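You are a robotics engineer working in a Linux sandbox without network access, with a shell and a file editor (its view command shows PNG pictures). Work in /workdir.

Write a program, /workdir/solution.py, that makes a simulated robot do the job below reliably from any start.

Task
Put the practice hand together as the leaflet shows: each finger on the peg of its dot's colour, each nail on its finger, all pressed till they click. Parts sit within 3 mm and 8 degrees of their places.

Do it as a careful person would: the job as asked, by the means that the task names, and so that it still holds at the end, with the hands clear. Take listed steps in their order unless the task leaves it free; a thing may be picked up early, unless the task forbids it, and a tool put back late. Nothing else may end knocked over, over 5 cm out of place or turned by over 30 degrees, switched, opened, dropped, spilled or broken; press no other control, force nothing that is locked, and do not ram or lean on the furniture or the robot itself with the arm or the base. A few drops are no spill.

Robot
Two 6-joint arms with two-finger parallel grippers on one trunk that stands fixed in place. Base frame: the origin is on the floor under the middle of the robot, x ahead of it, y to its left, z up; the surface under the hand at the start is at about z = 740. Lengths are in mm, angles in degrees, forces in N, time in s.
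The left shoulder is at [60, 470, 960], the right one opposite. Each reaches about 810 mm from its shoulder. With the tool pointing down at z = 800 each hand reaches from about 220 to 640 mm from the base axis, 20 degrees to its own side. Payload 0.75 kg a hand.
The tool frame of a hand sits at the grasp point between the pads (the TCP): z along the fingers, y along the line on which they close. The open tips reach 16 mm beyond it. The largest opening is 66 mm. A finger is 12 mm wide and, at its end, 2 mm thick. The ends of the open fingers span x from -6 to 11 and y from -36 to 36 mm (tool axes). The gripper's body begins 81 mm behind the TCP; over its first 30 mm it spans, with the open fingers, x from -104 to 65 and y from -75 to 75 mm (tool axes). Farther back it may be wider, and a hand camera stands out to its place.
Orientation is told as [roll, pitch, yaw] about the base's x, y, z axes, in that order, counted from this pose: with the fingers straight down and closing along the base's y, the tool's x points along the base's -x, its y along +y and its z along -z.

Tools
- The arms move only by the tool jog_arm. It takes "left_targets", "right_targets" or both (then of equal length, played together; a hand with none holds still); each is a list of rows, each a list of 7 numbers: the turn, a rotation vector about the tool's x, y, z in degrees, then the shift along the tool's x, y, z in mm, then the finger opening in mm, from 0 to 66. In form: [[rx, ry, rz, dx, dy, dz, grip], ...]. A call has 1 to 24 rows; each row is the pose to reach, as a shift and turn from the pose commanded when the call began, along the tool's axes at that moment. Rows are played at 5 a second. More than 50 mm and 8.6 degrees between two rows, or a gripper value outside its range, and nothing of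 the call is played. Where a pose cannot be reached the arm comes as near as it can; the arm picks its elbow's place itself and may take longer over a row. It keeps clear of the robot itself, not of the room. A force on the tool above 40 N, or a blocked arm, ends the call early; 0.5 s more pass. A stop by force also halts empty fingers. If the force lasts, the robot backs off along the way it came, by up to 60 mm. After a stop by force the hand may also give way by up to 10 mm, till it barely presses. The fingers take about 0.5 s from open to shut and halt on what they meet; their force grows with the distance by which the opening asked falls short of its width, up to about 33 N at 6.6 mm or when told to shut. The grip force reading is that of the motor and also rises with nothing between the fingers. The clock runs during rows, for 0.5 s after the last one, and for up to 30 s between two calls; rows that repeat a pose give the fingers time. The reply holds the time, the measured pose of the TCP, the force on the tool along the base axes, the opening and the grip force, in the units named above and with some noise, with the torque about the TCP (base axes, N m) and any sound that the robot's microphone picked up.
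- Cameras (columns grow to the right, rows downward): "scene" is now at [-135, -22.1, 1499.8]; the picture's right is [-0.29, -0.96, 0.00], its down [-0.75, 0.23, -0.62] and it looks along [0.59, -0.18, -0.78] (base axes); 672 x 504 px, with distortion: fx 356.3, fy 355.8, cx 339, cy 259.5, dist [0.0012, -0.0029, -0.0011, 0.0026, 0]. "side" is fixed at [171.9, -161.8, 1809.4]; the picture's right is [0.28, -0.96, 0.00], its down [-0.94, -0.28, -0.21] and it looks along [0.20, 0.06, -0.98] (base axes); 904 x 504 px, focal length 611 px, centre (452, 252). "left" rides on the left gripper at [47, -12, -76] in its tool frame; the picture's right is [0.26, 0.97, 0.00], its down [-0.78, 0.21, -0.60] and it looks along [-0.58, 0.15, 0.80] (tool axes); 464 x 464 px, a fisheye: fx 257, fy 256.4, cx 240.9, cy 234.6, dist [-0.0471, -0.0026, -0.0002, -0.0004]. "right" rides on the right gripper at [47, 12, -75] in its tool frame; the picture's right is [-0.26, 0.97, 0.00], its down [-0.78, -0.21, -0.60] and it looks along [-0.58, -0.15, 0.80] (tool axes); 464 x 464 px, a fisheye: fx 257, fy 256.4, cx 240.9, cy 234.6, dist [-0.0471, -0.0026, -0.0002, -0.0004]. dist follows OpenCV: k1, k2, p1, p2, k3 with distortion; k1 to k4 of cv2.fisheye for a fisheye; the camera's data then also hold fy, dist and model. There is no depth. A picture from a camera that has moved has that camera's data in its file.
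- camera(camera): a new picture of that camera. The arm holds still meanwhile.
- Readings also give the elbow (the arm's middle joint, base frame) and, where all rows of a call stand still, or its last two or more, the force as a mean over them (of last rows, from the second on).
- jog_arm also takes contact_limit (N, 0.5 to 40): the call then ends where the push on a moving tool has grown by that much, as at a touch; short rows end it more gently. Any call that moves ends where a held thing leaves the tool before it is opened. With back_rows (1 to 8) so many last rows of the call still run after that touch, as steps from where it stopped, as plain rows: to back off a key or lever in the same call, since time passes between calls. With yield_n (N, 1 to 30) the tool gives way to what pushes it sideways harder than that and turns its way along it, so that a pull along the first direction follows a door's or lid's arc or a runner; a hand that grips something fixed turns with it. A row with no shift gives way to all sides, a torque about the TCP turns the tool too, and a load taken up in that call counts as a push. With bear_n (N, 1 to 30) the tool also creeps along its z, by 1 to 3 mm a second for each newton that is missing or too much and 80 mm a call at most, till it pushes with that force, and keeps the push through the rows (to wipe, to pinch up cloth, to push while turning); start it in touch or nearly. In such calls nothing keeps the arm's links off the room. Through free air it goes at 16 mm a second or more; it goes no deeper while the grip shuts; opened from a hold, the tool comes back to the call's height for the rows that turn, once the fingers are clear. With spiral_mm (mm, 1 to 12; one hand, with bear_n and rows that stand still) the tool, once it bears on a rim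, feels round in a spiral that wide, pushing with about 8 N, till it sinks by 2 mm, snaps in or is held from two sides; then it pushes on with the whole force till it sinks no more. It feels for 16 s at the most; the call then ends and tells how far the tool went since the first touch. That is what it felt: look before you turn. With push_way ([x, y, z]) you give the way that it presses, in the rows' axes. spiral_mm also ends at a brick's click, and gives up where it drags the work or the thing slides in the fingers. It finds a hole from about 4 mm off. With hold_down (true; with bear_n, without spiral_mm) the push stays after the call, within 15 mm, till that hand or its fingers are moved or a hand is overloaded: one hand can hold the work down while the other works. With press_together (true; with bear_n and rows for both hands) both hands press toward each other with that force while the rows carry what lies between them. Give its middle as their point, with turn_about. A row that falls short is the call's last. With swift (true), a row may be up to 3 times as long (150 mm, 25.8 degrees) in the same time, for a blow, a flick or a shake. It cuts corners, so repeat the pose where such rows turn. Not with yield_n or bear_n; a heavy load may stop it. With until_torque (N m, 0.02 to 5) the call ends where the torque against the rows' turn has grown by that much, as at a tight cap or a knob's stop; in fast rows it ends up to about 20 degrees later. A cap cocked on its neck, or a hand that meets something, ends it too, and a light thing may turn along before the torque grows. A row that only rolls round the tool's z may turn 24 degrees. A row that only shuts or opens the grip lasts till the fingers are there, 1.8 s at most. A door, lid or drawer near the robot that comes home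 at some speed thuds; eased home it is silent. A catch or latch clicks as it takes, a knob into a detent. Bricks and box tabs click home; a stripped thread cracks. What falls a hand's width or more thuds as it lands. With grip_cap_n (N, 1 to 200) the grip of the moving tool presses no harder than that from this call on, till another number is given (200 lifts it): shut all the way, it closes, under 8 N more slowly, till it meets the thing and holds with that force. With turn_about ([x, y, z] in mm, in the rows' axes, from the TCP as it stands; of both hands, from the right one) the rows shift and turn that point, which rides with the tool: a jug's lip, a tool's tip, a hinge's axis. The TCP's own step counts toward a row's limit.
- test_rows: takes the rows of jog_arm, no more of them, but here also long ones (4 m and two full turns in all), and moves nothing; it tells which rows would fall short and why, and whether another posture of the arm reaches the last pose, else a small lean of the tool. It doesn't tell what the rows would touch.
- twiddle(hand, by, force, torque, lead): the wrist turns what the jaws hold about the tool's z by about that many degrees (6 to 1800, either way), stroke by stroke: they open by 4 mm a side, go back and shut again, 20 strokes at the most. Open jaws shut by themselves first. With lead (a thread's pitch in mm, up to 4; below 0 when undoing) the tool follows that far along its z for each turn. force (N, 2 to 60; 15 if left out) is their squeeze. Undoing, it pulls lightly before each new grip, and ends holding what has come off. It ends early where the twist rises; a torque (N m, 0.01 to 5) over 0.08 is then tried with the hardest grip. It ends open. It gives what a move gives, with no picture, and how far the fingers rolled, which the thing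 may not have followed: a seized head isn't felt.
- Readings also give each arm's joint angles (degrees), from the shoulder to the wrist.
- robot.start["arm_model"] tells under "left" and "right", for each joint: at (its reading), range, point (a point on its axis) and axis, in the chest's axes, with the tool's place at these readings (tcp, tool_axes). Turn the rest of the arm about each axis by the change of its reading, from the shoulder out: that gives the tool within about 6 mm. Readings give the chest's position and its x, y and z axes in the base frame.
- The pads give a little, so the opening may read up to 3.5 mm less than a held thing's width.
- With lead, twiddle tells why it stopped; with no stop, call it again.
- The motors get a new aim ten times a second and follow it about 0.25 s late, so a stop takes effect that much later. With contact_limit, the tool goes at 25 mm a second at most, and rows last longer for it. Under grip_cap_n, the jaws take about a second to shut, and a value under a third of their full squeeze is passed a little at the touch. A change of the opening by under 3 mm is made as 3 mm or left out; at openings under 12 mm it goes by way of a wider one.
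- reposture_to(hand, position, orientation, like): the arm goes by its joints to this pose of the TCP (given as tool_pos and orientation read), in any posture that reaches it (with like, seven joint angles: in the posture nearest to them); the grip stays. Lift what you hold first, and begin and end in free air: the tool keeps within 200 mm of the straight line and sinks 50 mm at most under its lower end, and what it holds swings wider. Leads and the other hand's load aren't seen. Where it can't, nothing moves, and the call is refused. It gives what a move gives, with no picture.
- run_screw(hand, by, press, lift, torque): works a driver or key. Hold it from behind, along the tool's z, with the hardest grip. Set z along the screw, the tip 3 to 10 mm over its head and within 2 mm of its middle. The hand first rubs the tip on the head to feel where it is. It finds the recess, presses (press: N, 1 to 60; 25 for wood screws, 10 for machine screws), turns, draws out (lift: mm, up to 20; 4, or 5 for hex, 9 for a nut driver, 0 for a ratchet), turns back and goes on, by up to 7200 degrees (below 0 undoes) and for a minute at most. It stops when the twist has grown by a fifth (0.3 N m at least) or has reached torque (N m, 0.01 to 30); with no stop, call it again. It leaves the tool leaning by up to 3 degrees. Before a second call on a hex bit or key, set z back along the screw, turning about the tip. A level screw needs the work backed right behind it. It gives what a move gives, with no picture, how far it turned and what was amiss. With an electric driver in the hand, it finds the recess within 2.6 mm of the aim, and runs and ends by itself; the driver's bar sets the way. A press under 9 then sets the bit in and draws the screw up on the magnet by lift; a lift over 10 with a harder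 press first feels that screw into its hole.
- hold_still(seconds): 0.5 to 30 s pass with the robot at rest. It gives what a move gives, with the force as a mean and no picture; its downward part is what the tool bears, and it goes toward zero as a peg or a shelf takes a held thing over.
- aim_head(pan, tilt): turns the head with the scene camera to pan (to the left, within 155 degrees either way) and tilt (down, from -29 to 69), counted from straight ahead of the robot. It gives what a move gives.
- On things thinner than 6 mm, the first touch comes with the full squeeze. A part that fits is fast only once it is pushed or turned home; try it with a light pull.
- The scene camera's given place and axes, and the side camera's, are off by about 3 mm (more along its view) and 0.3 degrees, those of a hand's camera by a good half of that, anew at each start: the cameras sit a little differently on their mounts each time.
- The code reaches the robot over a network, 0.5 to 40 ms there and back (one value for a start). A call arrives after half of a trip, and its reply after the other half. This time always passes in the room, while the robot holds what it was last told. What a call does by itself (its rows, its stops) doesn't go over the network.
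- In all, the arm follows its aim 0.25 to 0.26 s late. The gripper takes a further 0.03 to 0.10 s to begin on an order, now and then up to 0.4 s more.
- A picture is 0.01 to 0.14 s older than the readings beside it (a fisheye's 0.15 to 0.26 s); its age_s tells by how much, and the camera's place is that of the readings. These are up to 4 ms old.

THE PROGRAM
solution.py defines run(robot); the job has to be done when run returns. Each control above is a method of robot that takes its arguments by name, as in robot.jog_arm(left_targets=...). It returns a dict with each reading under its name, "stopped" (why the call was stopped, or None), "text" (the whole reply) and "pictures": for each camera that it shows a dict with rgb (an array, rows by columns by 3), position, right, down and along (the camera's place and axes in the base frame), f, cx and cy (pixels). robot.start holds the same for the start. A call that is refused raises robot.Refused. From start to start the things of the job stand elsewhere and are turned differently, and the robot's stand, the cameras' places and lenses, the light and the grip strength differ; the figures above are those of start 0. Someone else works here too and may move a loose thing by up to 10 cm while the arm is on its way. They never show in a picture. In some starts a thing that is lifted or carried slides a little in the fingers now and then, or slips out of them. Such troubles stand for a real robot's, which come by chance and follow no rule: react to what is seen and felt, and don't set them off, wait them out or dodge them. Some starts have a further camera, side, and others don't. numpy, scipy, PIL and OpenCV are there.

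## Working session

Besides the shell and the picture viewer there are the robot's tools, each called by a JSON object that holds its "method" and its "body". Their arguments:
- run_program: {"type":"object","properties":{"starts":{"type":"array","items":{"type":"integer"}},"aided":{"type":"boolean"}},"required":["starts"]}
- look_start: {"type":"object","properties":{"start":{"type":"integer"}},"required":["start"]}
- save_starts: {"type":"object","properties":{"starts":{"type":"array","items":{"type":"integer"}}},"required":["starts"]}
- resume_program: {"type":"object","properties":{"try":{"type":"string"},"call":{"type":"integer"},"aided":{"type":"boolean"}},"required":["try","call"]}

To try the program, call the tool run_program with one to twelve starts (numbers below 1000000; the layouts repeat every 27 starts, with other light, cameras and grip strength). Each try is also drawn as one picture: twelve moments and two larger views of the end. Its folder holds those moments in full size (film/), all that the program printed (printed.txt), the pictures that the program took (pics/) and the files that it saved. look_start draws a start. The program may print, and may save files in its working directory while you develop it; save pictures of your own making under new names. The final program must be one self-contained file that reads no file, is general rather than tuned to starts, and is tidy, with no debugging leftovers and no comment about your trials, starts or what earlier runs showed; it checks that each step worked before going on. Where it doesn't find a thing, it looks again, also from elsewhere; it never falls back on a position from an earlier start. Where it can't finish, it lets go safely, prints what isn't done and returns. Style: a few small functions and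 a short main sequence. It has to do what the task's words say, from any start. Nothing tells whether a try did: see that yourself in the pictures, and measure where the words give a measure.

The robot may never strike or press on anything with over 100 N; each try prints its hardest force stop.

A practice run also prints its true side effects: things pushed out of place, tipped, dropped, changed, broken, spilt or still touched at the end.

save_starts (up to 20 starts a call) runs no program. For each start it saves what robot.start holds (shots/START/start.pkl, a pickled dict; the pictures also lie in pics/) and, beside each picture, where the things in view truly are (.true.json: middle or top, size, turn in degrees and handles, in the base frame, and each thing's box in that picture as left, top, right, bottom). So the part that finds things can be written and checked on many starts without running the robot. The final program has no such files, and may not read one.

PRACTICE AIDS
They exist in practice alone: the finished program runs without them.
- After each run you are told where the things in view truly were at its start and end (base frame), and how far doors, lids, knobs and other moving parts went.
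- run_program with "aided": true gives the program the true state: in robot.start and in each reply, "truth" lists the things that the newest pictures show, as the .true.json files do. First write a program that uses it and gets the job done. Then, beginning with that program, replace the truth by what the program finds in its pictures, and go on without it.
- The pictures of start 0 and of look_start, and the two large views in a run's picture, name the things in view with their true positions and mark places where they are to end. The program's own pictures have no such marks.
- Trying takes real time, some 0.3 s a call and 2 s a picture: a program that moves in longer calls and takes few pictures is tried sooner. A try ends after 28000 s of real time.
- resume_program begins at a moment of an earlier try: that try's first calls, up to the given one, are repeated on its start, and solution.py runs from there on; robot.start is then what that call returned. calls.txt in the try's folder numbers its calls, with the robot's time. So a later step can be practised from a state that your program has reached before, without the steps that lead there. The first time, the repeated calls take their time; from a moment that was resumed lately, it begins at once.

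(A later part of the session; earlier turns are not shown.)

```bash
cd /workdir && cat f_look.py g_take.py
```

```text
# ------------------------------------------------------- looking for the parts

SWEEP = [np.array((x, y)) for x in (330, 180, 480, 620) for y in range(280, -760, -130)]


def middle_of(name, pose):
    return place(pose, corners_of(SHAPES[name]).mean(0))[:2]


def settled(pose):
    """A fitted pose, made level and set on the table or the plate if it is nearly so."""
    floor = TABLE + PLATE * (pose[2, 3] > TABLE + PLATE / 2)
    return level(twist(z=floor - pose[2, 3]) @ pose) if tilt(pose) < 6 and abs(floor - pose[2, 3]) < 4 else pose


def read_dot(bench, view, spot):
    """The name and pose of the finger that lies face up at a spot, or None twice."""
    found = [(45, None, None)]
    for name, turn in itertools.product((name for name in FINGERS if name not in bench.mounted), (0, 180)):
        pose, share = view.fit(SHAPES[name], spot @ twist(rz=turn) @ lying(name), (6, 6, 2, .3, .3, 8), (8, 6, 4, 2, 2))
        if share > .72 and view.shows(FINGERS[name][4], place(pose, DOT)):
            found.append((view.agreement(SHAPES[name], pose).sum(), name, level(pose)))
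    return max(found, key=first)[1:]


def weigh(view, name, rest, guess):
    """Fit a part that lies in a given way: how well that agrees with the picture, the way, and the spot."""
    shape = moved(loose_shape(name), rest)
    doubt = (6, 6, 4, 12, 5, 8) if name in FINGERS else (5, 5, 2, 3, 3, 12)
    spot = view.fit(shape, guess, doubt, (8, 6, 4, 2, 2))[0]
    return (view.agreement(shape, spot) - .3).sum(), rest, spot


def examine(bench, name, fits):
    """Take a second look at a fallen part from another side; its pose, or None if it is not the part."""
    view = bench.look_at(max(fits, key=first)[2][:2, 3], 85, 45, 35)
    with contextlib.suppress(Trouble):
        find_hand(bench, view, 8)
    if name in FINGERS:
        view.hiding += bench.standing()[1:]
    again = [weigh(view, name, rest, spot) for _, rest, spot in fits]
    score, rest, spot = max(((a[0] + b[0], *b[1:]) for a, b in zip(fits, again)), key=first)
    pose = settled(spot) @ rest
    if name in FINGERS:
        plausible = score > 40 and (tilt(pose) > 25 or view.shows(FINGERS[name][4], place(pose, DOT)))
    else:
        plausible = score > 20
    return pose if plausible else None


def likely_spots(bench, name):
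    """Where to look for a part first: where it was last, then at what the head's camera saw."""
    spots = [spot[:2, 3] for spot in bench.spots_like(name, bench.overview)[:8]]
    if name in bench.last_seen:
        last = bench.last_seen[name]
        spots = sorted(spots, key=lambda spot: norm(spot - last))
        return spots if spots and norm(spots[0] - last) < 40 else [last] + spots
    return sorted(spots, key=lambda spot: any(norm(spot - other) < 25 for other in bench.last_seen.values()))


def locate(bench, name):
    """Look from close by for a loose part, however it lies: at the likely spots, then all over the table."""
    spots, sweep, done = likely_spots(bench, name), list(SWEEP), []
    while (spots or sweep) and len(done) < 70:
        target = (spots or sweep).pop(0)
        if any(norm(target - spot) < 15 for spot in done) or bench.depth_behind_leaflet(target) > 20:
            continue
        done.append(target)
        view = bench.look_at(target)
        if name in FINGERS:
            view.hiding += bench.standing()[1:]
        for spot in sorted(bench.spots_like(name, view), key=lambda spot: norm(spot[:2, 3] - target))[:8]:
            away = norm(spot[:2, 3] - target)
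            if away > 170:
                break
            found, pose = read_dot(bench, view, spot) if name in FINGERS else (None, None)
            if found is None:
                fits = [weigh(view, name, rest, spot @ twist(rz=turn)) for rest in rests(name) for turn in (0, 180)]
                if max(fits, key=first)[0] > 8 and away > 35:
                    spots.append(spot[:2, 3])
                elif max(fits, key=first)[0] > 8:
                    found, pose = name, examine(bench, name, fits)
            if pose is not None:
                bench.last_seen[found] = middle_of(found, pose)
                done.append(bench.last_seen[found])
                if found == name:
                    return pose
    raise Trouble("it is not to be seen")


def find_holder(bench, view, span=0):
    """Correct the holder's pose from a close view, and learn the order of the nails on it."""
    holder, rack = bench.holder, bench.rack
    if span:
        holder = view.search(holder_shape(())[:1], holder, span, (-4, 0, 4), 2)
    if rack is None:
        seen = [view.colours(place(holder @ post, NAIL_TOP)) for post in POSTS]
        mismatch, rack = min((sum(colours[name] for colours, name in zip(seen, rack)), rack)
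                             for rack in itertools.permutations(NAILS))
        if mismatch > 1.1:
            raise Trouble("the nails do not show on the holder")
    shape = bench.nail_holder(rack)
    holder, share = view.fit(shape, view.search(shape, holder, 4, (-2, 0, 2), 1), (5, 5, 4 if span else 1, .3, .3, 3))
    if share < .6:
        raise Trouble("the nail holder is not where it was")
    bench.holder, bench.rack = level(holder), rack


def find_hand(bench, view, span=0):
    """Correct the base's pose from a close view."""
    hand, base = bench.hand(), bench.base
    if span:
        base = view.fit(hand, view.search(hand, base, span, (-3, 0, 3), 2), (5, 5, 4, .3, .3, 3), (8, 6, 4, 3))[0]
    base, share = view.fit(hand, level(base), (2, 2, 2, .2, .2, .6))
    if share < .6:
        raise Trouble("the base is not where it was")
    bench.base = base


def find_play(bench, view, finger):
    """Note how far a finger is turned on its peg."""
    peg = twist(-ROOT_TO_PEG)
    pose, share = view.fit(moved(SHAPES[finger], inv(peg)), bench.base @ bench.mounted[finger] @ peg,
                           (.3, .3, .1, .1, .1, 1.5), (6, 4, 3, 2))
    if share > .55:
        slot = place(inv(bench.seat(finger) @ peg) @ pose, (ROOT_TO_PEG + TIP_TO_SLOT - FINGERS[finger][0], 0, 0))
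        bench.mounted[finger] = SEATS[finger] @ peg @ twist(rz=np.degrees(slot[1] / slot[0])) @ inv(peg)


# ------------------------------------------------------------ taking the parts

def grip_at(along, height, turn=0, pitch=0, roll=0):
    """The tool's pose in a part's frame, the tips of the jaws at a given place."""
    return twist(along, 0, height, rz=turn) @ twist(ry=pitch) @ twist(rx=roll) @ twist(PAD_X, 0, TIP_Z) @ DOWN


# cost; the tool in the part's frame, before and after the jaws have squared the part; the jaws' opening
Grip = collections.namedtuple("Grip", "cost open shut opening")
FITTING = {**dict.fromkeys(FINGERS, Grip(0, grip_at(-28, 2.8), grip_at(-28, 2.8), 30)),
           **dict.fromkeys(NAILS, Grip(0, grip_at(-1, -1), grip_at(-1, -1), 28))}
SPOTS = np.array([twist(x, y, rz=turn) for x in range(260, 590, 20) for y in range(-740, 300, 20)
                  for turn in range(0, 360, 30)])


def is_ready(bench, name, pose):
    """Whether the right hand can take a part that lies so in the grip that it is fitted with."""
    grip, tool = FITTING[name], pose @ FITTING[name].open
    room = clearance(bench.room(middle_of(name, pose)), place(tool, gripper_points(grip.opening)))
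    return abs(bank(pose)) < 9 and tilt(pose) < 32 and room > 0 and bench.right.reaches(tool)


def holds_on(name, pose):
    """Where a part can be held: cost, the point, the turn of the jaws, how far they reach past it, the width."""
    if name in FINGERS:
        length = FINGERS[name][0]
        return [(cost, place(pose, (along, 0, 7.8)), turn, 5, 20) for turn in (0, 180)
                for cost, along in ((0, -.45 * length), (.5, -15), (.6, 22 - length))]
    point, leaning = place(pose, (-5, 0, 1)) + .7 * UP, 15 < abs(bank(pose)) < 165
    return ([(1, point, turn, depth, 27.3) for turn in (90, -90) for depth in (5, 3.3)]
            + [(10 * leaning, point, turn, 3.5, 17) for turn in (0, 180)])


def grips_on(bench, name, pose):
    """The grips on a loose part that have room; the straighter and deeper, the cheaper."""
    room, grips = bench.room(middle_of(name, pose)) + (.7 if name in FINGERS else 0), []
    ways = itertools.product(holds_on(name, pose), (0, 15, -15, 30, -30, -41, 45), (0, 8, -8, 16, -16),
                             (0, 15, -15, 30, -30), (10, 5))
    for (cost, point, turn, depth, width), pitch, roll, skew, play in ways:
        opening, anchor = width + play + abs(skew) / 4, twist(*point, rz=heading(pose))
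        tool, shut = (anchor @ grip_at(0, 0, turn + k * skew, pitch, roll) @ twist(z=depth) for k in (1, 0))
        lift = twist(z=max(0, -clearance(room, place(tool, gripper_points(opening)))))
        bite = TIP_Z - (inv(lift @ tool) @ anchor)[2, 3]
        if bite > 1.5:
            cost += abs(pitch) / 25 + abs(roll) / 8 + abs(skew) / 15 + (play < 10) * 2.5 + max(0, 4 - bite) / 2
            grips.append(Grip(cost + bench.chance(), inv(pose) @ lift @ tool, inv(pose) @ lift @ shut, opening))
    return grips


def better_lies(name, pose):
    """Ways to let go of a part so that it comes to lie face up, or nearer to that, with their costs."""
    now, rolls = abs(bank(pose)), (20, 35, 112, 126) if name in FINGERS else (45, 70, 80, 90)
    return [(0, lying(name, 0, -9 * (name in NAILS))), (8 + now / 12, lying(name, bank(pose))),
            *((roll / 12, lying(name, side * roll)) for roll in rolls for side in (1, -1) if roll < now - 22)]


def good_spots(bench, name, pose, room):
    """Free level places where the right hand can take a part well, those nearest to its pose first."""
    spots, grip, rest = SPOTS.copy(), FITTING[name], rests(name)[0]
    spots = spots[bench.right.stretch(twist(z=TABLE) @ spots @ rest @ grip.open) < 560]
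    spots[:, 2, 3] = room[cells(spots[:, :2, 3])]
    spine = cells(place(spots, [(x * np.ptp(corners_of(SHAPES[name])[:, 0]), 0, 0) for x in (-.45, -.2, 0, .2, .45)]))
    even = (grown(room, 22)[spine].max(1) + grown(-room, 16)[spine].max(1) < 1) & (spots[:, 2, 3] < TABLE + PLATE + 4)
    spots = spots[even]
    spots = spots[clearance(grown(room, 10), place(spots @ rest @ grip.open, gripper_points(grip.opening))) > 0]
    turns = np.degrees(np.arctan2(spots[:, 1, 0], spots[:, 0, 0]))
    distance = norm(np.c_[spots[:, :2, 3] - middle_of(name, pose), wrap(turns - heading(pose)) / 2], axis=1)
    return spots[np.argsort(distance + 10 * (spots[:, 2, 3] - TABLE))]


def plan_relay(bench, name, pose, grips, arms):
    """The arm and the grip with which a part is best laid down anew, and the tool's pose for letting go."""
    room = bench.room(middle_of(name, pose))
    spots, roomy, plans = good_spots(bench, name, pose, room), grown(room, 6), []
    for grip, (cost, lie) in itertools.product(grips, better_lies(name, pose)):
        drop = max(0, .7 - place(lie @ grip.shut, gripper_points(grip.opening))[:, 2].min())
        if drop < 6:
            plans.append((grip.cost + cost + drop / 2, grip, twist(z=drop) @ lie @ grip.shut))
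    for (_, grip, release), arm in itertools.product(sorted(plans, key=first), arms):
        near = spots[arm.stretch(spots @ release) < 580]
        if len(near) and (arm.hold is not None or arm.reaches(pose @ grip.open)):
            near = near[clearance(roomy, place(near @ release, gripper_points(grip.opening))) > 0]
            for spot in (near[k] for k in np.unique(np.geomspace(1, 2000, 50).astype(int)) - 1 if k < len(near)):
                if arm.reaches(spot @ release) and bench.right.reaches(spot @ rests(name)[0] @ FITTING[name].open):
                    return arm, grip, spot, spot @ release
    raise Trouble("no hand can bring it to a better place")


def take_hold(arm, pose, grip, lifts):
    """Go down the last bit, shut the jaws on a part and lift it gently."""
    if arm.creep(pose @ grip.open, .7) > 2.5:
        raise Trouble("the jaws do not get round it")
    arm.open(0)
    if not 4 < arm.width < grip.opening - 3:
        raise Trouble("the jaws missed it")
    arm.hold, start = inv(grip.shut) @ grip.open @ inv(arm.pose) @ pose, arm.pose
    for height in lifts:
        arm.move(twist(z=height) @ start, .4, .2)


def pick_up(bench, arm, name, pose, grip):
    """Close in on a loose part by sight and take it."""
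    attitude = inv(level(pose)) @ pose
    shape = moved(loose_shape(name), attitude)
    bench.use(arm).grip = grip.opening
    bench.travel(arm, arm.drawn_in(pose @ grip.open @ twist(z=-45)))
    for back, span in ((35, 15), (18, 4)):
        arm.move(pose @ grip.open @ twist(z=-back), last=.3)
        view = arm.look()
        found, share = view.fit(shape, view.search(shape, level(pose), span, (-4, 0, 4)), (5, 5, 2, .3, .3, 5))
        if share < .55:
            raise Trouble("it is not where it was")
        pose = level(found) @ attitude
    take_hold(arm, pose, grip, (10,))
    bench.loose = [spot for spot in bench.loose if norm(spot[:2, 3] - middle_of(name, pose)) > 22]


def put_down(bench, name, arm, grip, spot, release):
    bench.travel(bench.use(arm), twist(z=25) @ release)
    arm.creep(twist(z=5) @ release, 1)
    arm.move(release, .4, .2, touching=True)
    arm.hold, bench.last_seen[name] = None, spot[:2, 3]
    arm.open(grip.opening)
    aside = twist(*-22 * release[:2, 2]) @ arm.pose
    arm.move(aside, .6, .3, touching=True)
    arm.move(arm.drawn_in(twist(z=28) @ aside), 1, .5)


def take_from_holder(bench, name):
    """Take a nail off its post; whether it was there."""
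    arm, grip = bench.use(bench.right), FITTING[name]
    arm.grip = grip.opening
    bench.travel(arm, arm.drawn_in(twist(z=35) @ bench.holder @ grip.open))
    find_holder(bench, arm.look(), 16)
    post = POSTS[bench.rack.index(name)]
    for height in (22, 9):
        arm.move(twist(z=height) @ bench.holder @ post @ grip.open, last=.3)
        view = arm.look()
        find_holder(bench, view)
        nail = bench.holder @ post
        if not view.shows(name, place(nail, NAIL_TOP)) or view.agreement(SHAPES[name], nail).mean() < .15:
            bench.last_seen.setdefault(name, nail[:2, 3])
            return False
    take_hold(arm, nail, grip, (4, 9, 16))
    return True


def fetch(bench, name):
    """Take a part in the right hand; one that lies awkwardly is first laid down better."""
    by_holder = name not in bench.last_seen or norm(bench.last_seen[name] - bench.holder[:2, 3]) < 100
    if name in NAILS and by_holder and take_from_holder(bench, name):
        return
    for _ in range(6):
        pose = locate(bench, name)
        if is_ready(bench, name, pose):
            return pick_up(bench, bench.right, name, pose, FITTING[name])
        arm, grip, spot, release = plan_relay(bench, name, pose, grips_on(bench, name, pose), (bench.right, bench.left))
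        pick_up(bench, arm, name, pose, grip)
        put_down(bench, name, arm, grip, spot, release)
    raise Trouble("it does not come to lie well")


def empty_hands(bench, name):
    """Lay a part that is still held on a free bit of the table."""
    for arm in (bench.right, bench.left):
        if arm.hold is not None:
            grip = Grip(0, inv(arm.hold), inv(arm.hold), arm.width + 11)
            put_down(bench, name, *plan_relay(bench, name, arm.pose @ arm.hold, [grip], [arm]))
```

```bash
cd /workdir && cat h_job.py dev.py z7.py; cat ev.sh lg.sh zoom.py ov.py build.sh
```

```text
# ----------------------------------------------------------- fitting the parts

def sight(bench, name, span=0):
    """Look at the held part and at its seat: the part's shift and turn from there."""
    arm = bench.right
    view = arm.look()
    doubt = (3, .7, 1.5, 1.5, 3, 1) if name in FINGERS else (3, 1, .6, 1, 3, 1)
    pose, share = view.fit(SHAPES[name], arm.pose @ arm.hold, doubt, (10, 6, 4, 3, 2, 2))
    if share < .55:
        raise Trouble("it is not where it was in the jaws")
    arm.hold = inv(arm.pose) @ pose
    view.hiding += moved(SHAPES[name], pose, 3)
    find_hand(bench, view, span)
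    if name in NAILS:
        find_play(bench, view, NAILS[name][0])
    return untwist(inv(bench.seat(name)) @ pose)


def lower_into_place(bench, name):
    """Bring the held part over its seat by sight, then lower it till its peg or tab is well in."""
    arm = bench.right
    hover, steps, inside = (6.5, (4.5, 2.5, 1), 2.6) if name in FINGERS else (9.5, (6, 3.5, 1), 4.2)

    def tool(height):
        return twist(z=height) @ bench.seat(name) @ inv(arm.hold)

    def gap():
        return arm.pose[2, 3] - tool(0)[2, 3]

    bench.travel(arm, arm.drawn_in(tool(42)))
    sight(bench, name, 14)
    arm.move(arm.drawn_in(tool(24)), last=.3)
    sight(bench, name)
    arm.creep(tool(hover + 4), 1)
    sight(bench, name)
    for _ in range(12):
        arm.creep(tool(hover), .4)
        miss = sight(bench, name)
        if norm(miss[:2]) < 1 and abs(miss[5]) < 1:
            for height in steps:
                if gap() < height + 4.5:
                    arm.move(tool(height), .3, .15, touching=True)
            if gap() > inside and name in FINGERS:
                arm.press([6])
            elif gap() > inside:
                arm.feel()
            miss = sight(bench, name)
            if miss[2] < inside and norm(miss[:2]) < 2.5:
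                return
            arm.rise(hover + 1 - miss[2])
    raise Trouble("it does not go into its seat")


def let_go(arm):
    arm.hold = None
    arm.open(arm.width + 8)
    arm.move(twist(z=20) @ arm.pose, .6, .3)


def press_home(bench, name):
    """Press on a part with the tips of the shut jaws."""
    arm = bench.right
    tool = bench.seat(name) @ (grip_at(-ROOT_TO_PEG, 17.5) if name in FINGERS else grip_at(-1, 4))
    arm.open(0)
    if arm.width > 3:
        raise Trouble("the jaws do not shut")
    arm.creep(twist(z=4) @ tool, .8)
    arm.move(tool, .3, .15, touching=True)
    arm.press((8, 14, 20, 26, 32, 38, 52))
    arm.rise(8)


def is_in_place(bench, name):
    """Look down on a part's seat, and note whether the part is there."""
    arm = bench.use(bench.right)
    arm.grip = 50
    over = arm.drawn_in(bench.seat(name) @ grip_at(-25, 40))
    if norm(over[:2, 3] - arm.pose[:2, 3]) > 45:
        bench.travel(arm, over)
    else:
        arm.move(over)
    view = arm.look()
    jaws = view.hiding
    view.hiding = jaws + moved(SHAPES[name], bench.seat(name), 3)
    find_hand(bench, view, 6)
    if name in NAILS:
        find_play(bench, view, NAILS[name][0])
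    view.hiding = jaws + [piece for nail in bench.mounted if nail in NAILS and nail != name
                          for piece in moved(SHAPES[nail], bench.seat(nail), 3)]
    pose, share = view.fit(SHAPES[name], bench.seat(name), (2, 2, 1, 1, 1, 3))
    miss = untwist(inv(bench.seat(name)) @ pose)
    colour, point = (FINGERS[name][4], DOT) if name in FINGERS else (name, NAIL_TOP)
    if share < .55 or norm(miss[:3] * (1, 1, .7)) > 2.8 or norm(miss[3:]) > 7 or not view.shows(colour, place(pose, point)):
        bench.mounted.pop(name, None)
        return False
    bench.mounted[name] = inv(bench.base) @ bench.seat(name)
    if name in FINGERS:
        find_play(bench, view, name)
    return True


def click_home(bench, name, due):
    """Press till the clicks that are due have been heard: this part first, then any that may have come loose."""
    under = [NAILS[name][0]] if name in NAILS else []
    for part in [name, *under, *(other for other in bench.mounted if other not in (name, *under))]:
        if bench.link.clicks < due and is_in_place(bench, part):
            press_home(bench, part)
    return bench.link.clicks >= due


# ----------------------------------------------------------------- the job

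def back_off(bench):
    for arm in (bench.right, bench.left):
        if arm.pose[2, 3] < CRUISE:
            arm.relax()
            arm.play([arm.joints_for(arm.drawn_in(twist(z=30) @ arm.pose)) + arm.lead(arm.q)])


def is_well_held(arm, name):
    if arm.hold is None:
        return False
    off = untwist(arm.hold @ FITTING[name].shut)
    return norm(off[:3] / ((8, 8, 5) if name in FINGERS else (5, 5, 3))) < 1 and norm(off[3:]) < 10


def put_on(bench, name, due, regrip):
    if regrip or not is_well_held(bench.right, name):
        empty_hands(bench, name)
        fetch(bench, name)
    bench.last_seen[name] = middle_of(name, bench.seat(name))
    lower_into_place(bench, name)
    let_go(bench.right)
    if bench.link.clicks < due:
        press_home(bench, name)


def assemble(bench, name):
    """Fetch a part, fit it and press it home; after any trouble look afresh and try again."""
    due = bench.link.clicks + 1
    for attempt in range(8):
        try:
            bench.attempt = attempt
            if attempt:
                back_off(bench)
            if attempt or name in FINGERS:
                bench.survey()
            may_be_there = (attempt or name in bench.mounted) and bench.right.hold is None and bench.left.hold is None
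            if not (may_be_there and is_in_place(bench, name)):
                put_on(bench, name, due, regrip=attempt % 2 == 0)
                if not is_in_place(bench, name):
                    raise Trouble("it did not stay in its seat")
            return click_home(bench, name, due)
        except Trouble as trouble:
            print("%s: %s" % (name, trouble))
            if isinstance(trouble, Slip):
                bench.last_seen[name] = trouble.where
    return False


def clear_away(bench, name):
    """Lay down what is held and take both hands clear; whether that worked."""
    for _ in range(3):
        try:
            back_off(bench)
            empty_hands(bench, name)
            bench.park(bench.right)
            bench.park(bench.left)
            return True
        except Trouble as trouble:
            print("clearing away: %s" % trouble)
    return False


def run(robot):
    bench, undone = Bench(robot), list(SHAPES)
    for name in 2 * undone:
        if name in undone and (name in FINGERS or NAILS[name][0] in bench.mounted):
            if assemble(bench, name):
                undone.remove(name)
            elif not clear_away(bench, name):
                break
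    clear_away(bench, name)
    print("not done: " + ", ".join(undone) if undone else "all ten parts are in place and have clicked")


import pickle, time, sys, traceback
np.set_printoptions(precision=2, suppress=True, linewidth=200)
LOG = []; STATE = dict(bench=None, calls=0, t0=time.time())
def overlay(view, items, s=2):
    im = cv2.resize(np.clip(view.image, 0, 255).astype(np.uint8)[..., ::-1], None, fx=s, fy=s, interpolation=cv2.INTER_CUBIC)
    for pixels in items:
        for u in pixels:
            cv2.circle(im, tuple(int(v) for v in ((u + .5) * s - .5) * 16), 12, (0, 255, 255), -1, cv2.LINE_AA, 4)
    return np.ascontiguousarray(im[::-1, ::-1]) if view.fisheye else im
def log(*a):
    print(*a, file=STATE['file']); STATE['file'].flush()
def eul(p): return np.r_[p[:3, 3], Rotation.from_matrix(p[:3, :3]).as_euler('xyz', degrees=True)].round(1)
def shape_name(shape):
    return 'base' if shape[0] is BASE[0] else next((n for n, s in SHAPES.items() if s is shape), 'other')
_fit = View.fit
def fit(self, shape, guess, doubt, reaches=(6, 4, 3, 2, 2)):
    pose, share = _fit(self, shape, guess, doubt, reaches)
    who = sys._getframe(1).f_code.co_name
    if who in ('weigh', 'read_dot'): return pose, share
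    note(self, who, shape, guess, pose, share)
    return pose, share
def note(self, who, shape, guess, pose, share):
    if not hasattr(self, 'number'):
        self.number = len(LOG); self.marks = []
        LOG.append(dict(tag=who, view={k: v for k, v in self.__dict__.items() if k not in ('hiding', 'marks', 'image')}, fits=[], mounted=dict(STATE['bench'].mounted) if STATE['bench'] else {}, tool=getattr(self, 'tool', None)))
        LOG[-1]['view']['image'] = np.clip(self.image.round(), 0, 255).astype(np.uint8)
    e = LOG[self.number]
    e['fits'].append((who, shape_name(shape), guess, pose, share))
    px = self.outline(shape, pose)[1]
    if share > .3: self.marks.append(px)
    cv2.imwrite(f"ov_{self.number:03d}_{e['tag']}.jpg", overlay(self, self.marks))
    log(f'   [{self.number}] {who} {shape_name(shape)} {share:.2f} n{len(px)}', untwist(inv(guess) @ pose))
View.fit = fit
_read_dot = read_dot
def read_dot(bench, view, spot):
    name, pose = _read_dot(bench, view, spot)
    if name: note(view, 'read_dot', SHAPES[name], pose, pose, .99)
    return name, pose
_look_at = Bench.look_at
def look_at(self, spot, *a):
    v = _look_at(self, spot, *a); log('  look_at', spot, v.tool[0]); note(v, 'look', [Piece([oblong(3, 3, 0)], GREY)], twist(*spot, TABLE), twist(*spot, TABLE), .5); STATE['view'] = v; return v
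Bench.look_at = look_at
_examine = examine
def examine(bench, name, fits):
    log('   fits', [(round(f[0]), round(bank(f[2] @ f[1]))) for f in sorted(fits, key=first)[::-1][:4]])
    r = _examine(bench, name, fits)
    if r is not None: note(STATE['view'], 'examine', loose_shape(name), r, r, STATE['view'].agreement(loose_shape(name), r).mean())
    return r
_look = Arm.look
def look(self):
    v = _look(self); v.tool = (self.name, self.pose, self.width, self.q, self.offset, self.mount); return v
Arm.look = look
_rect = rectangle
def rectangle(*a):
    r = _rect(*a); log('   rectangle', a[1], round(r[0], 2), untwist(r[1])); return r
_move = Arm.move
def move(self, goal, *a, **k):
    q0, aim0 = self.q, self.aim
    _move(self, goal, *a, **k)
    if STATE.get('moves', True):
        log('         mv', sys._getframe(1).f_code.co_name, self.name[0], 'miss', place(self.pose, (0, 0, TIP_Z)) - place(goal, (0, 0, TIP_Z)), 'st', round(self.stretch(goal)), 'want', (self.joints_for(goal) - q0)[:3], 'short', (self.joints_for(goal) - self.q), 'trim', self.trim, 'slack', self.slack)
Arm.move = move
_call = Link.call
def call(self, control, **kw):
    r = _call(self, control, **kw)
    STATE['calls'] += 1; STATE['clock'] = r.get('clock', STATE.get('clock'))
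    if r.get('truth'): STATE['truth'] = r['truth']
    f = sys._getframe(1); chain = []
    while f and len(chain) < 5: chain.append(f.f_code.co_name); f = f.f_back
    extra = [l for l in r['text'].split('\n') if not l.startswith(('left_', 'right_', 'chest', 'head ', 'clock', 'right joints', 'left joints', 'stops so')) and l.strip() and 'picture' not in l]
    if extra and control != 'camera' or 'heard' in r['text'] or 'press' in chain or 'feel' in chain:
        n = 'left' if 'left_targets' in kw else 'right'
        log('      ', STATE['calls'], [c for c in chain if c not in ('jog', 'play', 'g')][:2], r.get(n + '_tool_pos'), 'F', r.get(n + '_force'), 'w', r.get(n + '_gripper_width'), [e[:100] for e in extra] or '')
    return r
Link.call = call
_sight = sight
def sight(*a):
    r = _sight(*a); log('      miss', r, 'hold', untwist(inv(a[0].right.hold) @ DOWN @ twist(-PAD_X, 0, -TIP_Z))); return r
_terr = Trouble.__init__
def terr(self, *a): _terr(self, *a); log('TROUBLE', *a, 'call', STATE['calls'])
Trouble.__init__ = terr
def traced(f):
    def g(*a, **k):
        names = [x for x in a if isinstance(x, str)] + [x.name for x in a if isinstance(x, Arm)]
        b = STATE['bench']
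        log(f.__name__, *names, 'call', STATE['calls'], 'clock', STATE.get('clock'), 'real', round(time.time() - STATE['t0']))
        if f.__name__ == 'assemble' and not STATE.get('resumed'): checkpoint(a[1])
        r = f(*a, **k)
        if f.__name__ == 'plan_relay': log('   plan', r[0].name, 'cost %.1f' % r[1].cost, 'tool', eul(a[2] @ r[1].open @ DOWN), 'open', r[1].opening, 'release', eul(r[3] @ DOWN), 'lie', eul(r[3] @ inv(r[1].shut)))
        if f.__name__ in ('locate', 'examine'): log('   at', r if r is None else eul(r), [(t['centre'], t['yaw'], t['tilt']) for t in STATE.get('truth', []) if a[1] in t['name']])
        if f.__name__ == 'take_hold': log('   width', a[0].width, 'off', untwist(a[0].hold @ a[2].shut))
        if f.__name__ == 'is_in_place':
            log('   ->', r, 'clicks', b.link.clicks, 'of', len(b.mounted), [(t['name'], t['centre'], t['yaw'], t['tilt']) for t in STATE.get('truth', []) if a[1] in t['name'] or 'base' in t['name']])
        return r
    g.__name__ = f.__name__
    return g
def checkpoint(name):
    import os
    if os.path.exists(f'state_{name}.pkl'): name += '2'
    b = STATE['bench']
    d = {k: v for k, v in b.__dict__.items() if k not in ('link', 'right', 'left')} | dict(overview=None)
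    arms = {n: {k: v for k, v in getattr(b, n).__dict__.items() if k not in ('link', 'reply')} for n in ('right', 'left')}
    pickle.dump((d, arms, STATE['calls'], b.link.clicks), open(f'state_{name}.pkl', 'wb'))
def revive(robot, path):
    d, arms, STATE['calls'], clicks = pickle.load(open(path, 'rb'))
    b = Bench.__new__(Bench); b.__dict__.update(d); b.link = Link(robot); b.link.clicks = clicks
    for n, s in arms.items():
        A = Arm.__new__(Arm); A.__dict__.update(s); A.link = b.link; A.reply = robot.start; setattr(b, n, A)
        if 'lead' in s: del A.lead; A.trim, A.slack = np.zeros(6), np.array([.13, .1, .03, .13, .2, .13]); A.hold = None; A.read(robot.start); A.relax()
    if not hasattr(b, 'random'): b.random, b.attempt, b.overview, b.last_seen, b.loose = np.random.default_rng(0), 0, None, {}, []
    STATE['bench'] = b
    return b
for _n in 'locate examine take_hold pick_up plan_relay fetch take_from_holder lower_into_place let_go press_home is_in_place assemble put_down clear_away'.split():
    if _n in globals(): globals()[_n] = traced(globals()[_n])
Bench.calibrate = traced(Bench.calibrate)
_init = Bench.__init__
def init(self, robot):
    _init(self, robot); STATE['bench'] = self
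Bench.__init__ = init
_run = run
def run(robot):
    STATE['file'] = open('log.txt', 'w')
    try:
        (main if 'main' in globals() else _run)(robot)
    except BaseException:
        log(traceback.format_exc()); raise
    finally:
        pickle.dump(LOG, open('log.pkl', 'wb'))
def drop(bench, name, goal, rng, spread):
    arm = bench.right
    bench.travel(arm, goal)
    arm.hold = None
    arm.grip = arm.width + 4
    arm.jog([[rng.normal() * 3, 0, 0, rng.normal() * spread, rng.normal() * spread, 0]])
    arm.relax()
    bench.last_seen[name] = goal[:2, 3]
def refetch(bench, name):
    for attempt in range(3):
        try:
            bench.attempt = attempt
            back_off(bench); bench.survey(); empty_hands(bench, name)
            fetch(bench, name)
            arm = bench.right
            arm.move(arm.drawn_in(twist(z=30) @ arm.pose))
            pose, share = arm.look().fit(SHAPES[name], arm.pose @ arm.hold, (3, 1, 1.5, 1.5, 3, 1), (10, 6, 4, 3, 2, 2))
            arm.hold = inv(arm.pose) @ pose
            log('RESULT', name, 'attempt', attempt, 'share', round(share, 2), untwist(arm.hold @ FITTING[name].shut), is_well_held(arm, name))
            return True
        except Trouble as t:
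            if isinstance(t, Slip): bench.last_seen[name] = t.where
    log('RESULT', name, 'FAILED')
    return False
def main(robot):
    del SWEEP[2:]
    bench = Bench(robot); bench.survey(); arm = bench.right
    rng = np.random.default_rng(int(robot.start['right_tool_pos'][0] * 10))
    name = list(NAILS)[rng.integers(5)]
    if not refetch(bench, name): return
    for k in range(4):
        spots = good_spots(bench, 'thumb', twist(rng.uniform(280, 450), rng.uniform(-600, 0), rz=rng.uniform(-60, 60)), bench.room())
        spot = next(s for s in spots if arm.reaches(s @ FITTING[name].open))
        log('DROP', name, spot[:3, 3])
        drop(bench, name, spot @ twist(z=rng.choice([25, 45, 65])) @ FITTING[name].open, rng, 8)
        if not refetch(bench, name): break
#!/bin/bash
for d in "$@"; do echo == $d; grep -E "^DROP|^RESULT|TROUBLE|   plan |   at |   width|Traceback|Error|-> " $d/log.txt | uniq | python3 -c "
import sys,re
for l in sys.stdin:
    l=l.rstrip(); n=[float(x) for x in re.findall(r'-?\d+\.?\d*(?:e[-+]\d+)?',l)]
    if l.startswith('   at [') : print('  at %.0f,%.0f,%.0f bank %.0f pitch %.0f yaw %.0f'%tuple(n[:6]), '| true tilt %.0f'%n[-1] if len(n)>6 else '', end='')
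    elif l.startswith('   plan'): print(' | %s c%.1f tool %.0f,%.0f open %.0f rel %.0f,%.0f lie %.0f,%.0f z%.1f bank %.0f'%(l.split()[1][0],n[0],n[4],n[5],n[7],n[11],n[12],n[14],n[15],n[16],n[17]), end='')
    elif l.startswith('   width'): print(' | w %.1f'%n[0])
    else: print(l[:130])
"; done
#!/bin/bash
# usage: lg.sh rundir from-part [to-part]
awk -v a="assemble $2 " -v b="assemble ${3:-zzz} " 'index($0,a)==1{p=1} index($0,b)==1{p=0} p' $1/log.txt | cut -c1-${W:-150}
import sys,glob,cv2
from sheet import sheet
f=sorted(glob.glob(sys.argv[1]+'/ov_*.jpg'))
f=[x for x in f if eval(sys.argv[2],dict(i=int(x.split('ov_')[1][:3]),t=x.split('ov_')[1][4:-4]))]
x0,y0,x1,y1=eval(sys.argv[4]) if len(sys.argv)>4 else (300,280,600,680)
cols=int(sys.argv[3]);k=min(2,1800/cols/(x1-x0))
sheet([cv2.resize(cv2.imread(x)[y0:y1,x0:x1],None,fx=k,fy=k,interpolation=cv2.INTER_CUBIC) for x in f],'view/a.png',cols,1,[x.split('ov_')[1][:-4] for x in f])
import sys,glob
from sheet import sheet
f=sorted(glob.glob(sys.argv[1]+'/ov_*.jpg'))
if len(sys.argv)>2: f=[x for x in f if eval(sys.argv[2],dict(i=int(x.split('ov_')[1][:3]),t=x.split('ov_')[1][4:-4]))]
cols=int(sys.argv[3]) if len(sys.argv)>3 else 4
sheet(f,'view/a.png',cols,min(1,1800/cols/928),[x.split('ov_')[1][:-4] for x in f])
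#!/bin/bash
cat a_geo.py b_see.py c_arm.py d_find.py e_bench.py f_look.py g_take.py h_job.py "$@" > solution.py
python3 -c "import solution"
```

```bash
cd /workdir && ./ev.sh runs/039_*; for s in 1000; do grep -n -E "pick_up|examine|take_hold|TROUBLE|   at |fits" runs/039_start$s/log.txt | cut -c1-200 | head -80; done
```

```text
== runs/039_start1000
 | w 15.0
RESULT white attempt 0 share 0.58 [-0.63 -0.04 -1.35 -0.   -1.21 -0.1 ] True
DROP white [ 300. -480.  740.]
  at 302,-501,746 bank -44 pitch -6 yaw 141 | true tilt 44 | r c1.3 tool 0,0 open 37 rel -6,-44 lie 317,-515 z747.4 bank 0 | w 26.9
  at 316,-520,747 bank 0 pitch -22 yaw 124 | true tilt 22TROUBLE the jaws missed it call 74
  at 305,-521,746 bank -44 pitch -6 yaw 139 | true tilt 44 | r c1.5 tool 0,0 open 37 rel -6,-44 lie 317,-515 z747.4 bank 0 | w 26.9
  at 317,-520,747 bank 0 pitch -22 yaw 124 | true tilt 22 | w 15.0
RESULT white attempt 1 share 0.77 [-1.44  0.66  0.42  0.24  0.8   0.53] True
DROP white [ 280. -280.  753.]
  at 259,-250,758 bank 180 pitch 0 yaw 121 | true tilt 180 | r c3.2 tool 0,30 open 37 rel -0,-60 lie 306,-178 z765.8 bank 90 | w 26.9
  at 307,-180,762 bank 90 pitch 0 yaw -3 | true tilt 90 | r c1.3 tool 0,0 open 37 rel 0,-45 lie 344,-76 z745.7 bank 45 | w 26.9
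  at 346,-79,746 bank 44 pitch -6 yaw 30 | true tilt 44 | r c1.3 tool 0,0 open 37 rel 6,-44 lie 345,-77 z747.4 bank 0 | w 26.9
  at 344,-80,747 bank 0 pitch -22 yaw 24 | true tilt 22 | w 15.0
RESULT white attempt 0 share 0.67 [ 1.07 -0.11 -0.44 -0.19 -0.9  -0.15] True
DROP white [ 360. -580.  740.]
  at 324,-551,744 bank 180 pitch -0 yaw 140 | true tilt 180 | r c3.2 tool 0,30 open 37 rel 0,-60 lie 354,-722 z751.8 bank 90TROUBLE the jaws missed it call 237
  at 322,-564,744 bank 180 pitch 0 yaw 114 | true tilt 180 | r c3.6 tool 0,30 open 37 rel -0,-60 lie 461,-154 z767.8 bank 90 | w 26.9
  at 463,-156,762 bank 90 pitch 0 yaw 58 | true tilt 90 | r c1.4 tool 0,0 open 37 rel -0,-45 lie 402,-74 z745.7 bank 45 | w 26.9
  at 405,-75,746 bank 44 pitch -6 yaw 61 | true tilt 44 | r c1.4 tool 0,0 open 37 rel 6,-44 lie 403,-75 z747.4 bank -0 | w 26.9
  at 404,-79,747 bank 0 pitch -22 yaw 54 | true tilt 22 | w 15.0
RESULT white attempt 1 share 0.68 [-0.3   0.25  0.57 -0.16  0.04  0.13] True
DROP white [380. -80. 740.]
  at 344,-100,744 bank -180 pitch 0 yaw -152 | true tilt 180 | r c3.2 tool 0,30 open 37 rel 0,-60 lie 401,-74 z751.8 bank 90TROUBLE the jaws missed it call 346
  at 363,-107,744 bank -180 pitch 0 yaw -166 | true tilt 180 | r c3.2 tool 0,30 open 37 rel -0,-60 lie 401,-74 z751.8 bank 90TROUBLE the jaws missed it call 366
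  at 372,-115,744 bank -180 pitch 0 yaw -170 | true tilt 180 | r c4.3 tool 0,30 open 41 rel -0,-60 lie 401,-74 z751.8 bank 90 | w 26.9
TROUBLE it is not to be seen call 423
RESULT white FAILED
== runs/039_start1002
 | w 12.8
RESULT teal attempt 0 share 1.0 [-0.71 -0.15  1.05  0.11 -0.07  0.18] True
DROP teal [ 260. -180.  740.]
  at 211,-178,744 bank 180 pitch 0 yaw 162 | true tilt 180 | r c2.2 tool 0,-30 open 27 rel 0,-30 lie 255,-177 z744.9 bank 180 | w 12.8
  at 258,-177,744 bank 180 pitch 0 yaw 149 | true tilt 180 | r c3.2 tool 0,30 open 37 rel 0,-60 lie 286,-158 z751.8 bank 90 | w 26.9
  at 287,-158,747 bank 90 pitch 0 yaw -1 | true tilt 90 | r c1.3 tool 0,0 open 37 rel 0,-45 lie 306,-158 z745.6 bank 45TROUBLE it is not where it was call 96
  at 288,-158,747 bank 90 pitch 0 yaw -0 | true tilt 90 | r c1.7 tool 0,0 open 37 rel 0,-45 lie 306,-158 z745.6 bank 45TROUBLE it is not where it was call 110
  at 287,-158,747 bank 90 pitch 0 yaw -0 | true tilt 90 | r c1.4 tool 0,0 open 37 rel 0,-45 lie 306,-158 z745.6 bank 45TROUBLE it is not where it was call 123
RESULT teal FAILED
== runs/039_start1004
 | w 14.3
RESULT purple attempt 0 share 1.0 [ 0.21  0.02  0.22  0.07 -0.24 -0.1 ] True
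DROP purple [ 400. -140.  740.]
  at 384,-138,747 bank 0 pitch -22 yaw -1 | true tilt 22 | w 14.3
RESULT purple attempt 0 share 0.86 [ 0.67  0.1   0.33  0.26  0.41 -0.03] True
DROP purple [ 280. -380.  740.]
  at 242,-358,744 bank 180 pitch 0 yaw 154 | true tilt 180 | r c4.2 tool 0,30 open 41 rel 0,-60 lie 546,-578 z751.8 bank 90TROUBLE the jaws missed it call 74
  at 227,-369,744 bank 180 pitch 0 yaw -158 | true tilt 180 | r c5.4 tool 0,30 open 45 rel 0,-60 lie 326,-702 z751.8 bank -90TROUBLE the jaws missed it call 91
TROUBLE it is not to be seen call 116
RESULT purple FAILED
== runs/039_start1006
 | w 17.9
RESULT red attempt 0 share 1.0 [ 0.34 -0.02 -0.03  0.05 -0.74  0.14] True
DROP red [ 280. -320.  740.]
  at 279,-316,747 bank -0 pitch -22 yaw -31 | true tilt 22 | r c0.2 tool 0,0 open 27 rel 0,13 lie 305,-323 z746.8 bank 0 | w 17.9
  at 304,-322,747 bank -0 pitch -22 yaw -31 | true tilt 22 | w 17.9
RESULT red attempt 0 share 1.0 [-0.17  0.   -0.05 -0.07  0.22 -0.12] True
DROP red [ 380. -540.  740.]
  at 364,-538,747 bank 0 pitch -22 yaw 24 | true tilt 22 | r c0.2 tool 0,0 open 27 rel -0,13 lie 363,-535 z746.8 bank 0 | w 17.9
  at 361,-538,747 bank 0 pitch -22 yaw 61 | true tilt 22 | w 17.9
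RESULT red attempt 0 share 1.0 [-0.6   0.06 -0.31 -0.26  0.2   0.16] True
DROP red [ 280. -260.  740.]
  at 251,-242,744 bank 180 pitch 0 yaw 151 | true tilt 180 | r c3.2 tool 0,30 open 37 rel 0,-60 lie 286,-158 z751.8 bank 90 | w 26.9
  at 287,-159,749 bank 90 pitch 0 yaw -1 | true tilt 90 | r c1.0 tool 0,0 open 37 rel 0,-45 lie 306,-158 z746.6 bank 45 | w 26.9
  at 306,-159,746 bank 39 pitch -6 yaw 1 | true tilt 36 | r c1.3 tool 0,0 open 37 rel -6,39 lie 306,-180 z747.1 bank 0 | w 26.9
  at 304,-181,747 bank 0 pitch -22 yaw -1 | true tilt 22 | w 17.9
RESULT red attempt 0 share 0.85 [-0.04  0.04  0.04 -0.16  0.75 -0.11] True
DROP red [ 400. -360.  740.]
TROUBLE it is not to be seen call 232
TROUBLE it is not to be seen call 245
TROUBLE it is not to be seen call 258
RESULT red FAILED
28:take_hold right call 24 clock 36.2 real 37
30:         mv take_hold r miss [ 1.09 -0.26 -0.11] st 340 want [ 0.   -0.64 -0.07] short [ 0.11 -0.02 -0.   -0.2   0.32  0.27] trim [-0.    0.    0.02 -0.01  0.12 -0.1 ] slack [0.13 0.11 0.04 0.13 0.
31:         mv take_hold r miss [-0.66  0.58 -0.05] st 341 want [ 0.11 -0.8  -0.11] short [-0.15  0.01 -0.03  0.16 -0.13 -0.25] trim [-0.03  0.    0.01  0.03  0.09 -0.15] slack [0.11 0.11 0.05 0.1  0.
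32:         mv take_hold r miss [-0.6   0.15 -1.08] st 342 want [-0.15 -1.08 -0.2 ] short [-0.06 -0.23  0.08  0.11 -0.15 -0.01] trim [-0.04 -0.04  0.03  0.05  0.06 -0.15] slack [0.12 0.14 0.04 0.12 0.
48:examine white call 41 clock 66.9 real 66
49:   fits [(23, -44), (11, 180), (7, -44), (7, 45)]
55:   [14] examine other 0.30 n35 [-0.  0. -0. -0. -0.  0.]
56:   at [ 301.7 -501.1  746.2  -44.5   -6.   141.2] [([306.0, -504.0, 745.0], 56.0, 44)]
57:   at [ 301.7 -501.1  746.2  -44.5   -6.   141.2] [([306.0, -504.0, 745.0], 56.0, 44)]
60:pick_up white right call 43 clock 70.5 real 70
62:         mv pick_up r miss [1.45 0.61 0.4 ] st 248 want [0.31 2.09 0.48] short [-0.26 -0.07  0.26  0.16 -0.16 -0.59] trim [-0.1  -0.06  0.08  0.05  0.03 -0.15] slack [0.08 0.13 0.07 0.12 0.19 0.12]
63:   [15] pick_up other 0.86 n43 [ 1.21 -1.68  1.52  0.05  0.02 -5.67]
64:         mv pick_up r miss [ 0.55 -0.75  0.41] st 247 want [-0.02  3.39  0.5 ] short [ 0.1   0.05  0.09  0.12 -0.06  0.04] trim [-0.1  -0.05  0.1   0.07  0.01 -0.14] slack [0.08 0.14 0.09 0.14 0.2 
65:   [16] pick_up other 0.90 n50 [-0.51 -1.91  1.13  0.08  0.01  2.86]
66:take_hold right call 49 clock 81.8 real 80
68:         mv take_hold r miss [ 0.23  0.16 -0.47] st 247 want [-0.   -2.29 -0.06] short [ 0.06 -0.1  -0.01 -0.28  0.17  0.43] trim [-0.14 -0.07  0.1   0.13  0.06 -0.23] slack [0.05 0.15 0.09 0.18 0.
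83:examine white call 64 clock 118.6 real 113
84:   fits [(23, 0), (11, -45), (3, -180), (3, 45)]
90:   [18] examine other 0.74 n32 [ 0. -0.  0.  0.  0.  0.]
91:   at [ 315.9 -520.1  747.2    0.   -22.   123.6] [([317.0, -525.0, 744.0], 39.0, 22)]
92:   at [ 315.9 -520.1  747.2    0.   -22.   123.6] [([317.0, -525.0, 744.0], 39.0, 22)]
93:pick_up white right call 66 clock 122.3 real 116
95:         mv pick_up r miss [ 1.4  -0.9   0.41] st 332 want [0.34 1.34 0.75] short [-0.07  0.04  0.19  0.21  0.05 -0.46] trim [-0.13 -0.13  0.02  0.07 -0.07 -0.15] slack [0.05 0.18 0.23 0.14 0.16 0.
96:   [19] pick_up other 0.93 n46 [-1.01  0.65  0.28 -0.01  0.    4.96]
97:         mv pick_up r miss [ 0.08 -0.12 -0.07] st 327 want [0.78 2.1  1.45] short [ 0.07  0.19 -0.27 -0.18  0.42  0.04] trim [-0.12 -0.09 -0.04  0.03  0.02 -0.15] slack [0.06 0.2  0.19 0.12 0.1  0.
98:   [20] pick_up other 0.96 n54 [-1.83  0.1   1.45 -0.01 -0.    4.93]
99:take_hold right call 71 clock 130.4 real 123
102:TROUBLE the jaws missed it call 74
117:examine white call 86 clock 155.7 real 145
118:   fits [(22, -45), (10, 180), (8, -45), (3, 0)]
124:   [25] examine other 0.58 n34 [ 0.  0. -0. -0. -0. -0.]
125:   at [ 305.2 -521.3  746.2  -44.5   -6.   138.7] [([309.0, -525.0, 745.0], 53.0, 44)]
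126:   at [ 305.2 -521.3  746.2  -44.5   -6.   138.7] [([309.0, -525.0, 745.0], 53.0, 44)]
129:pick_up white right call 88 clock 159.3 real 148
131:         mv pick_up r miss [ 0.43 -0.53  0.32] st 255 want [-0.12  2.26  0.34] short [-0.11  0.15 -0.13  0.46  0.3  -0.61] trim [-0.06 -0.07 -0.04  0.07 -0.   -0.25] slack [0.14 0.19 0.18 0.18 0.0
132:   [26] pick_up other 0.89 n44 [-0.07 -1.32  1.58  0.05  0.02 -6.45]
133:         mv pick_up r miss [0.19 1.04 0.16] st 254 want [0.07 3.45 0.2 ] short [-0.12  0.02  0.02 -0.29 -0.09  0.03] trim [-0.06 -0.06 -0.03  0.01 -0.02 -0.25] slack [0.14 0.19 0.19 0.14 0.1  0.17
134:   [27] pick_up other 0.86 n50 [-0.42 -1.41  0.89  0.08  0.02 -4.18]
135:take_hold right call 94 clock 170.3 real 157
137:         mv take_hold r miss [ 0.94 -0.46  0.52] st 253 want [ 0.   -2.23 -0.06] short [ 0.05  0.04  0.15  0.02 -0.1  -0.05] trim [-0.06 -0.04 -0.02 -0.06 -0.07 -0.15] slack [0.14 0.2  0.2  0.19 0
150:examine white call 107 clock 203.3 real 186
151:   fits [(25, 0), (12, -45), (3, -180), (3, 45)]
157:   [29] examine other 0.76 n33 [ 0.  0.  0. -0. -0. -0.]
158:   at [ 317.  -519.7  747.2    0.   -22.   123.5] [([319.0, -524.0, 744.0], 39.0, 22)]
159:   at [ 317.  -519.7  747.2    0.   -22.   123.5] [([319.0, -524.0, 744.0], 39.0, 22)]
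160:pick_up white right call 109 clock 207.1 real 190
162:         mv pick_up r miss [ 0.29 -0.15  0.44] st 333 want [0.18 1.45 0.77] short [-0.05  0.02  0.11  0.11 -0.14  0.04] trim [-0.06 -0.17 -0.01 -0.01 -0.2  -0.1 ] slack [0.14 0.23 0.32 0.14 0.06 0
163:   [30] pick_up other 0.98 n47 [ 0.03  0.32  0.8  -0.01 -0.    5.29]
164:         mv pick_up r miss [-0.48  0.45 -0.95] st 328 want [0.87 2.07 1.17] short [ 0.01 -0.18 -0.05 -0.12  0.09  0.17] trim [-0.05 -0.21 -0.02 -0.03 -0.18 -0.07] slack [0.14 0.2  0.31 0.12 0.04 0
165:   [31] pick_up other 0.91 n54 [-1.27  0.01  0.46 -0.    0.    1.36]
166:take_hold right call 114 clock 215.5 real 197
168:         mv take_hold r miss [-0.09  0.31  0.17] st 324 want [-0.   -1.79  0.05] short [-0.02  0.05 -0.05 -0.07  0.01  0.24] trim [-0.05 -0.18 -0.02 -0.03 -0.18 -0.09] slack [0.15 0.2  0.31 0.14 0
184:examine white call 128 clock 245.7 real 226
185:   fits [(31, -180), (27, -45), (15, 0), (6, 45)]
191:   [35] examine other 0.82 n32 [ 0. -0.  0.  0.  0.  0.]
192:   at [ 259.3 -250.4  758.2  180.     0.   121.3] [([262.0, -257.0, 759.0], -154.0, 180)]
193:   at [ 259.3 -250.4  758.2  180.     0.   121.3] [([262.0, -257.0, 759.0], -154.0, 180)]
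196:pick_up white right call 130 clock 248.2 real 229
198:         mv pick_up r miss [-0.33 -0.98  0.58] st 419 want [0.25 0.6  1.13] short [ 0.13  0.11 -0.14 -0.05 -0.11 -0.07] trim [-0.02 -0.16 -0.05 -0.04 -0.2  -0.11] slack [0.17 0.22 0.29 0.13 0.06 0
199:   [36] pick_up other 1.00 n47 [ 0.75  1.43  1.48 -0.    0.01  2.72]
200:         mv pick_up r miss [ 0.38 -0.4  -0.93] st 411 want [0.08 0.84 2.08] short [ 0.   -0.24  0.15  0.16 -0.07  0.3 ] trim [-0.02 -0.21 -0.02 -0.01 -0.22 -0.05] slack [0.17 0.19 0.31 0.16 0.07 0
201:   [37] pick_up other 1.00 n54 [ 1.1   1.26  0.25 -0.    0.01  3.84]
202:take_hold right call 135 clock 256.1 real 236
204:         mv take_hold r miss [-0.41 -0.63 -1.09] st 402 want [-0.   -1.46  0.08] short [ 0.04 -0.28  0.08  0.   -0.11 -0.  ] trim [-0.01 -0.27 -0.03 -0.05 -0.2  -0.01] slack [0.17 0.22 0.3  0.13 0
216:examine white call 148 clock 291.7 real 265
217:   fits [(22, 89), (20, -91), (8, 44), (7, -44)]
223:   [39] examine other 0.28 n33 [ 0.  0.  0.  0. -0. -0.]
224:   at [ 307.3 -179.9  762.    90.     0.    -3.1] [([302.0, -179.0, 762.0], -3.0, 90)]
225:   at [ 307.3 -179.9  762.    90.     0.    -3.1] [([302.0, -179.0, 762.0], -3.0, 90)]
228:pick_up white right call 150 clock 295.1 real 269
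230:         mv pick_up r miss [ 0.25 -0.47  1.34] st 378 want [-0.04  1.45  0.35] short [ 0.06  0.19  0.03  0.04 -0.26  0.07] trim [-0.01 -0.21 -0.13 -0.01 -0.19  0.08] slack [0.17 0.29 0.32 0.09 0.0
231:   [40] pick_up other 0.91 n44 [0.86 1.51 1.1  0.05 0.01 3.09]
232:         mv pick_up r miss [-0.33  0.02 -0.38] st 377 want [0.23 2.47 0.29] short [ 0.04 -0.   -0.1  -0.2   0.15  0.29] trim [-0.   -0.21 -0.15 -0.01 -0.16  0.14] slack [ 0.18  0.29  0.31  0.09 -0
233:   [41] pick_up other 0.96 n51 [-0.28  2.01  0.92  0.04  0.01  4.24]
234:take_hold right call 156 clock 306.4 real 277
236:         mv take_hold r miss [4.2  4.28 4.58] st 378 want [-0.   -1.44 -0.14] short [ 0.04  0.49  0.37  0.07  0.42 -0.19] trim [-0.   -0.1  -0.08 -0.01 -0.07  0.14] slack [0.18 0.23 0.25 0.09 0.05
251:examine white call 171 clock 342.5 real 307
252:   fits [(20, 45), (13, 44), (9, 180), (8, -180)]
258:   [43] examine other 0.23 n35 [-0.  0.  0. -0.  0. -0.]
259:   at [345.6 -79.  746.2  44.5  -6.   30.2] [([341.0, -83.0, 744.0], -53.0, 44)]
```

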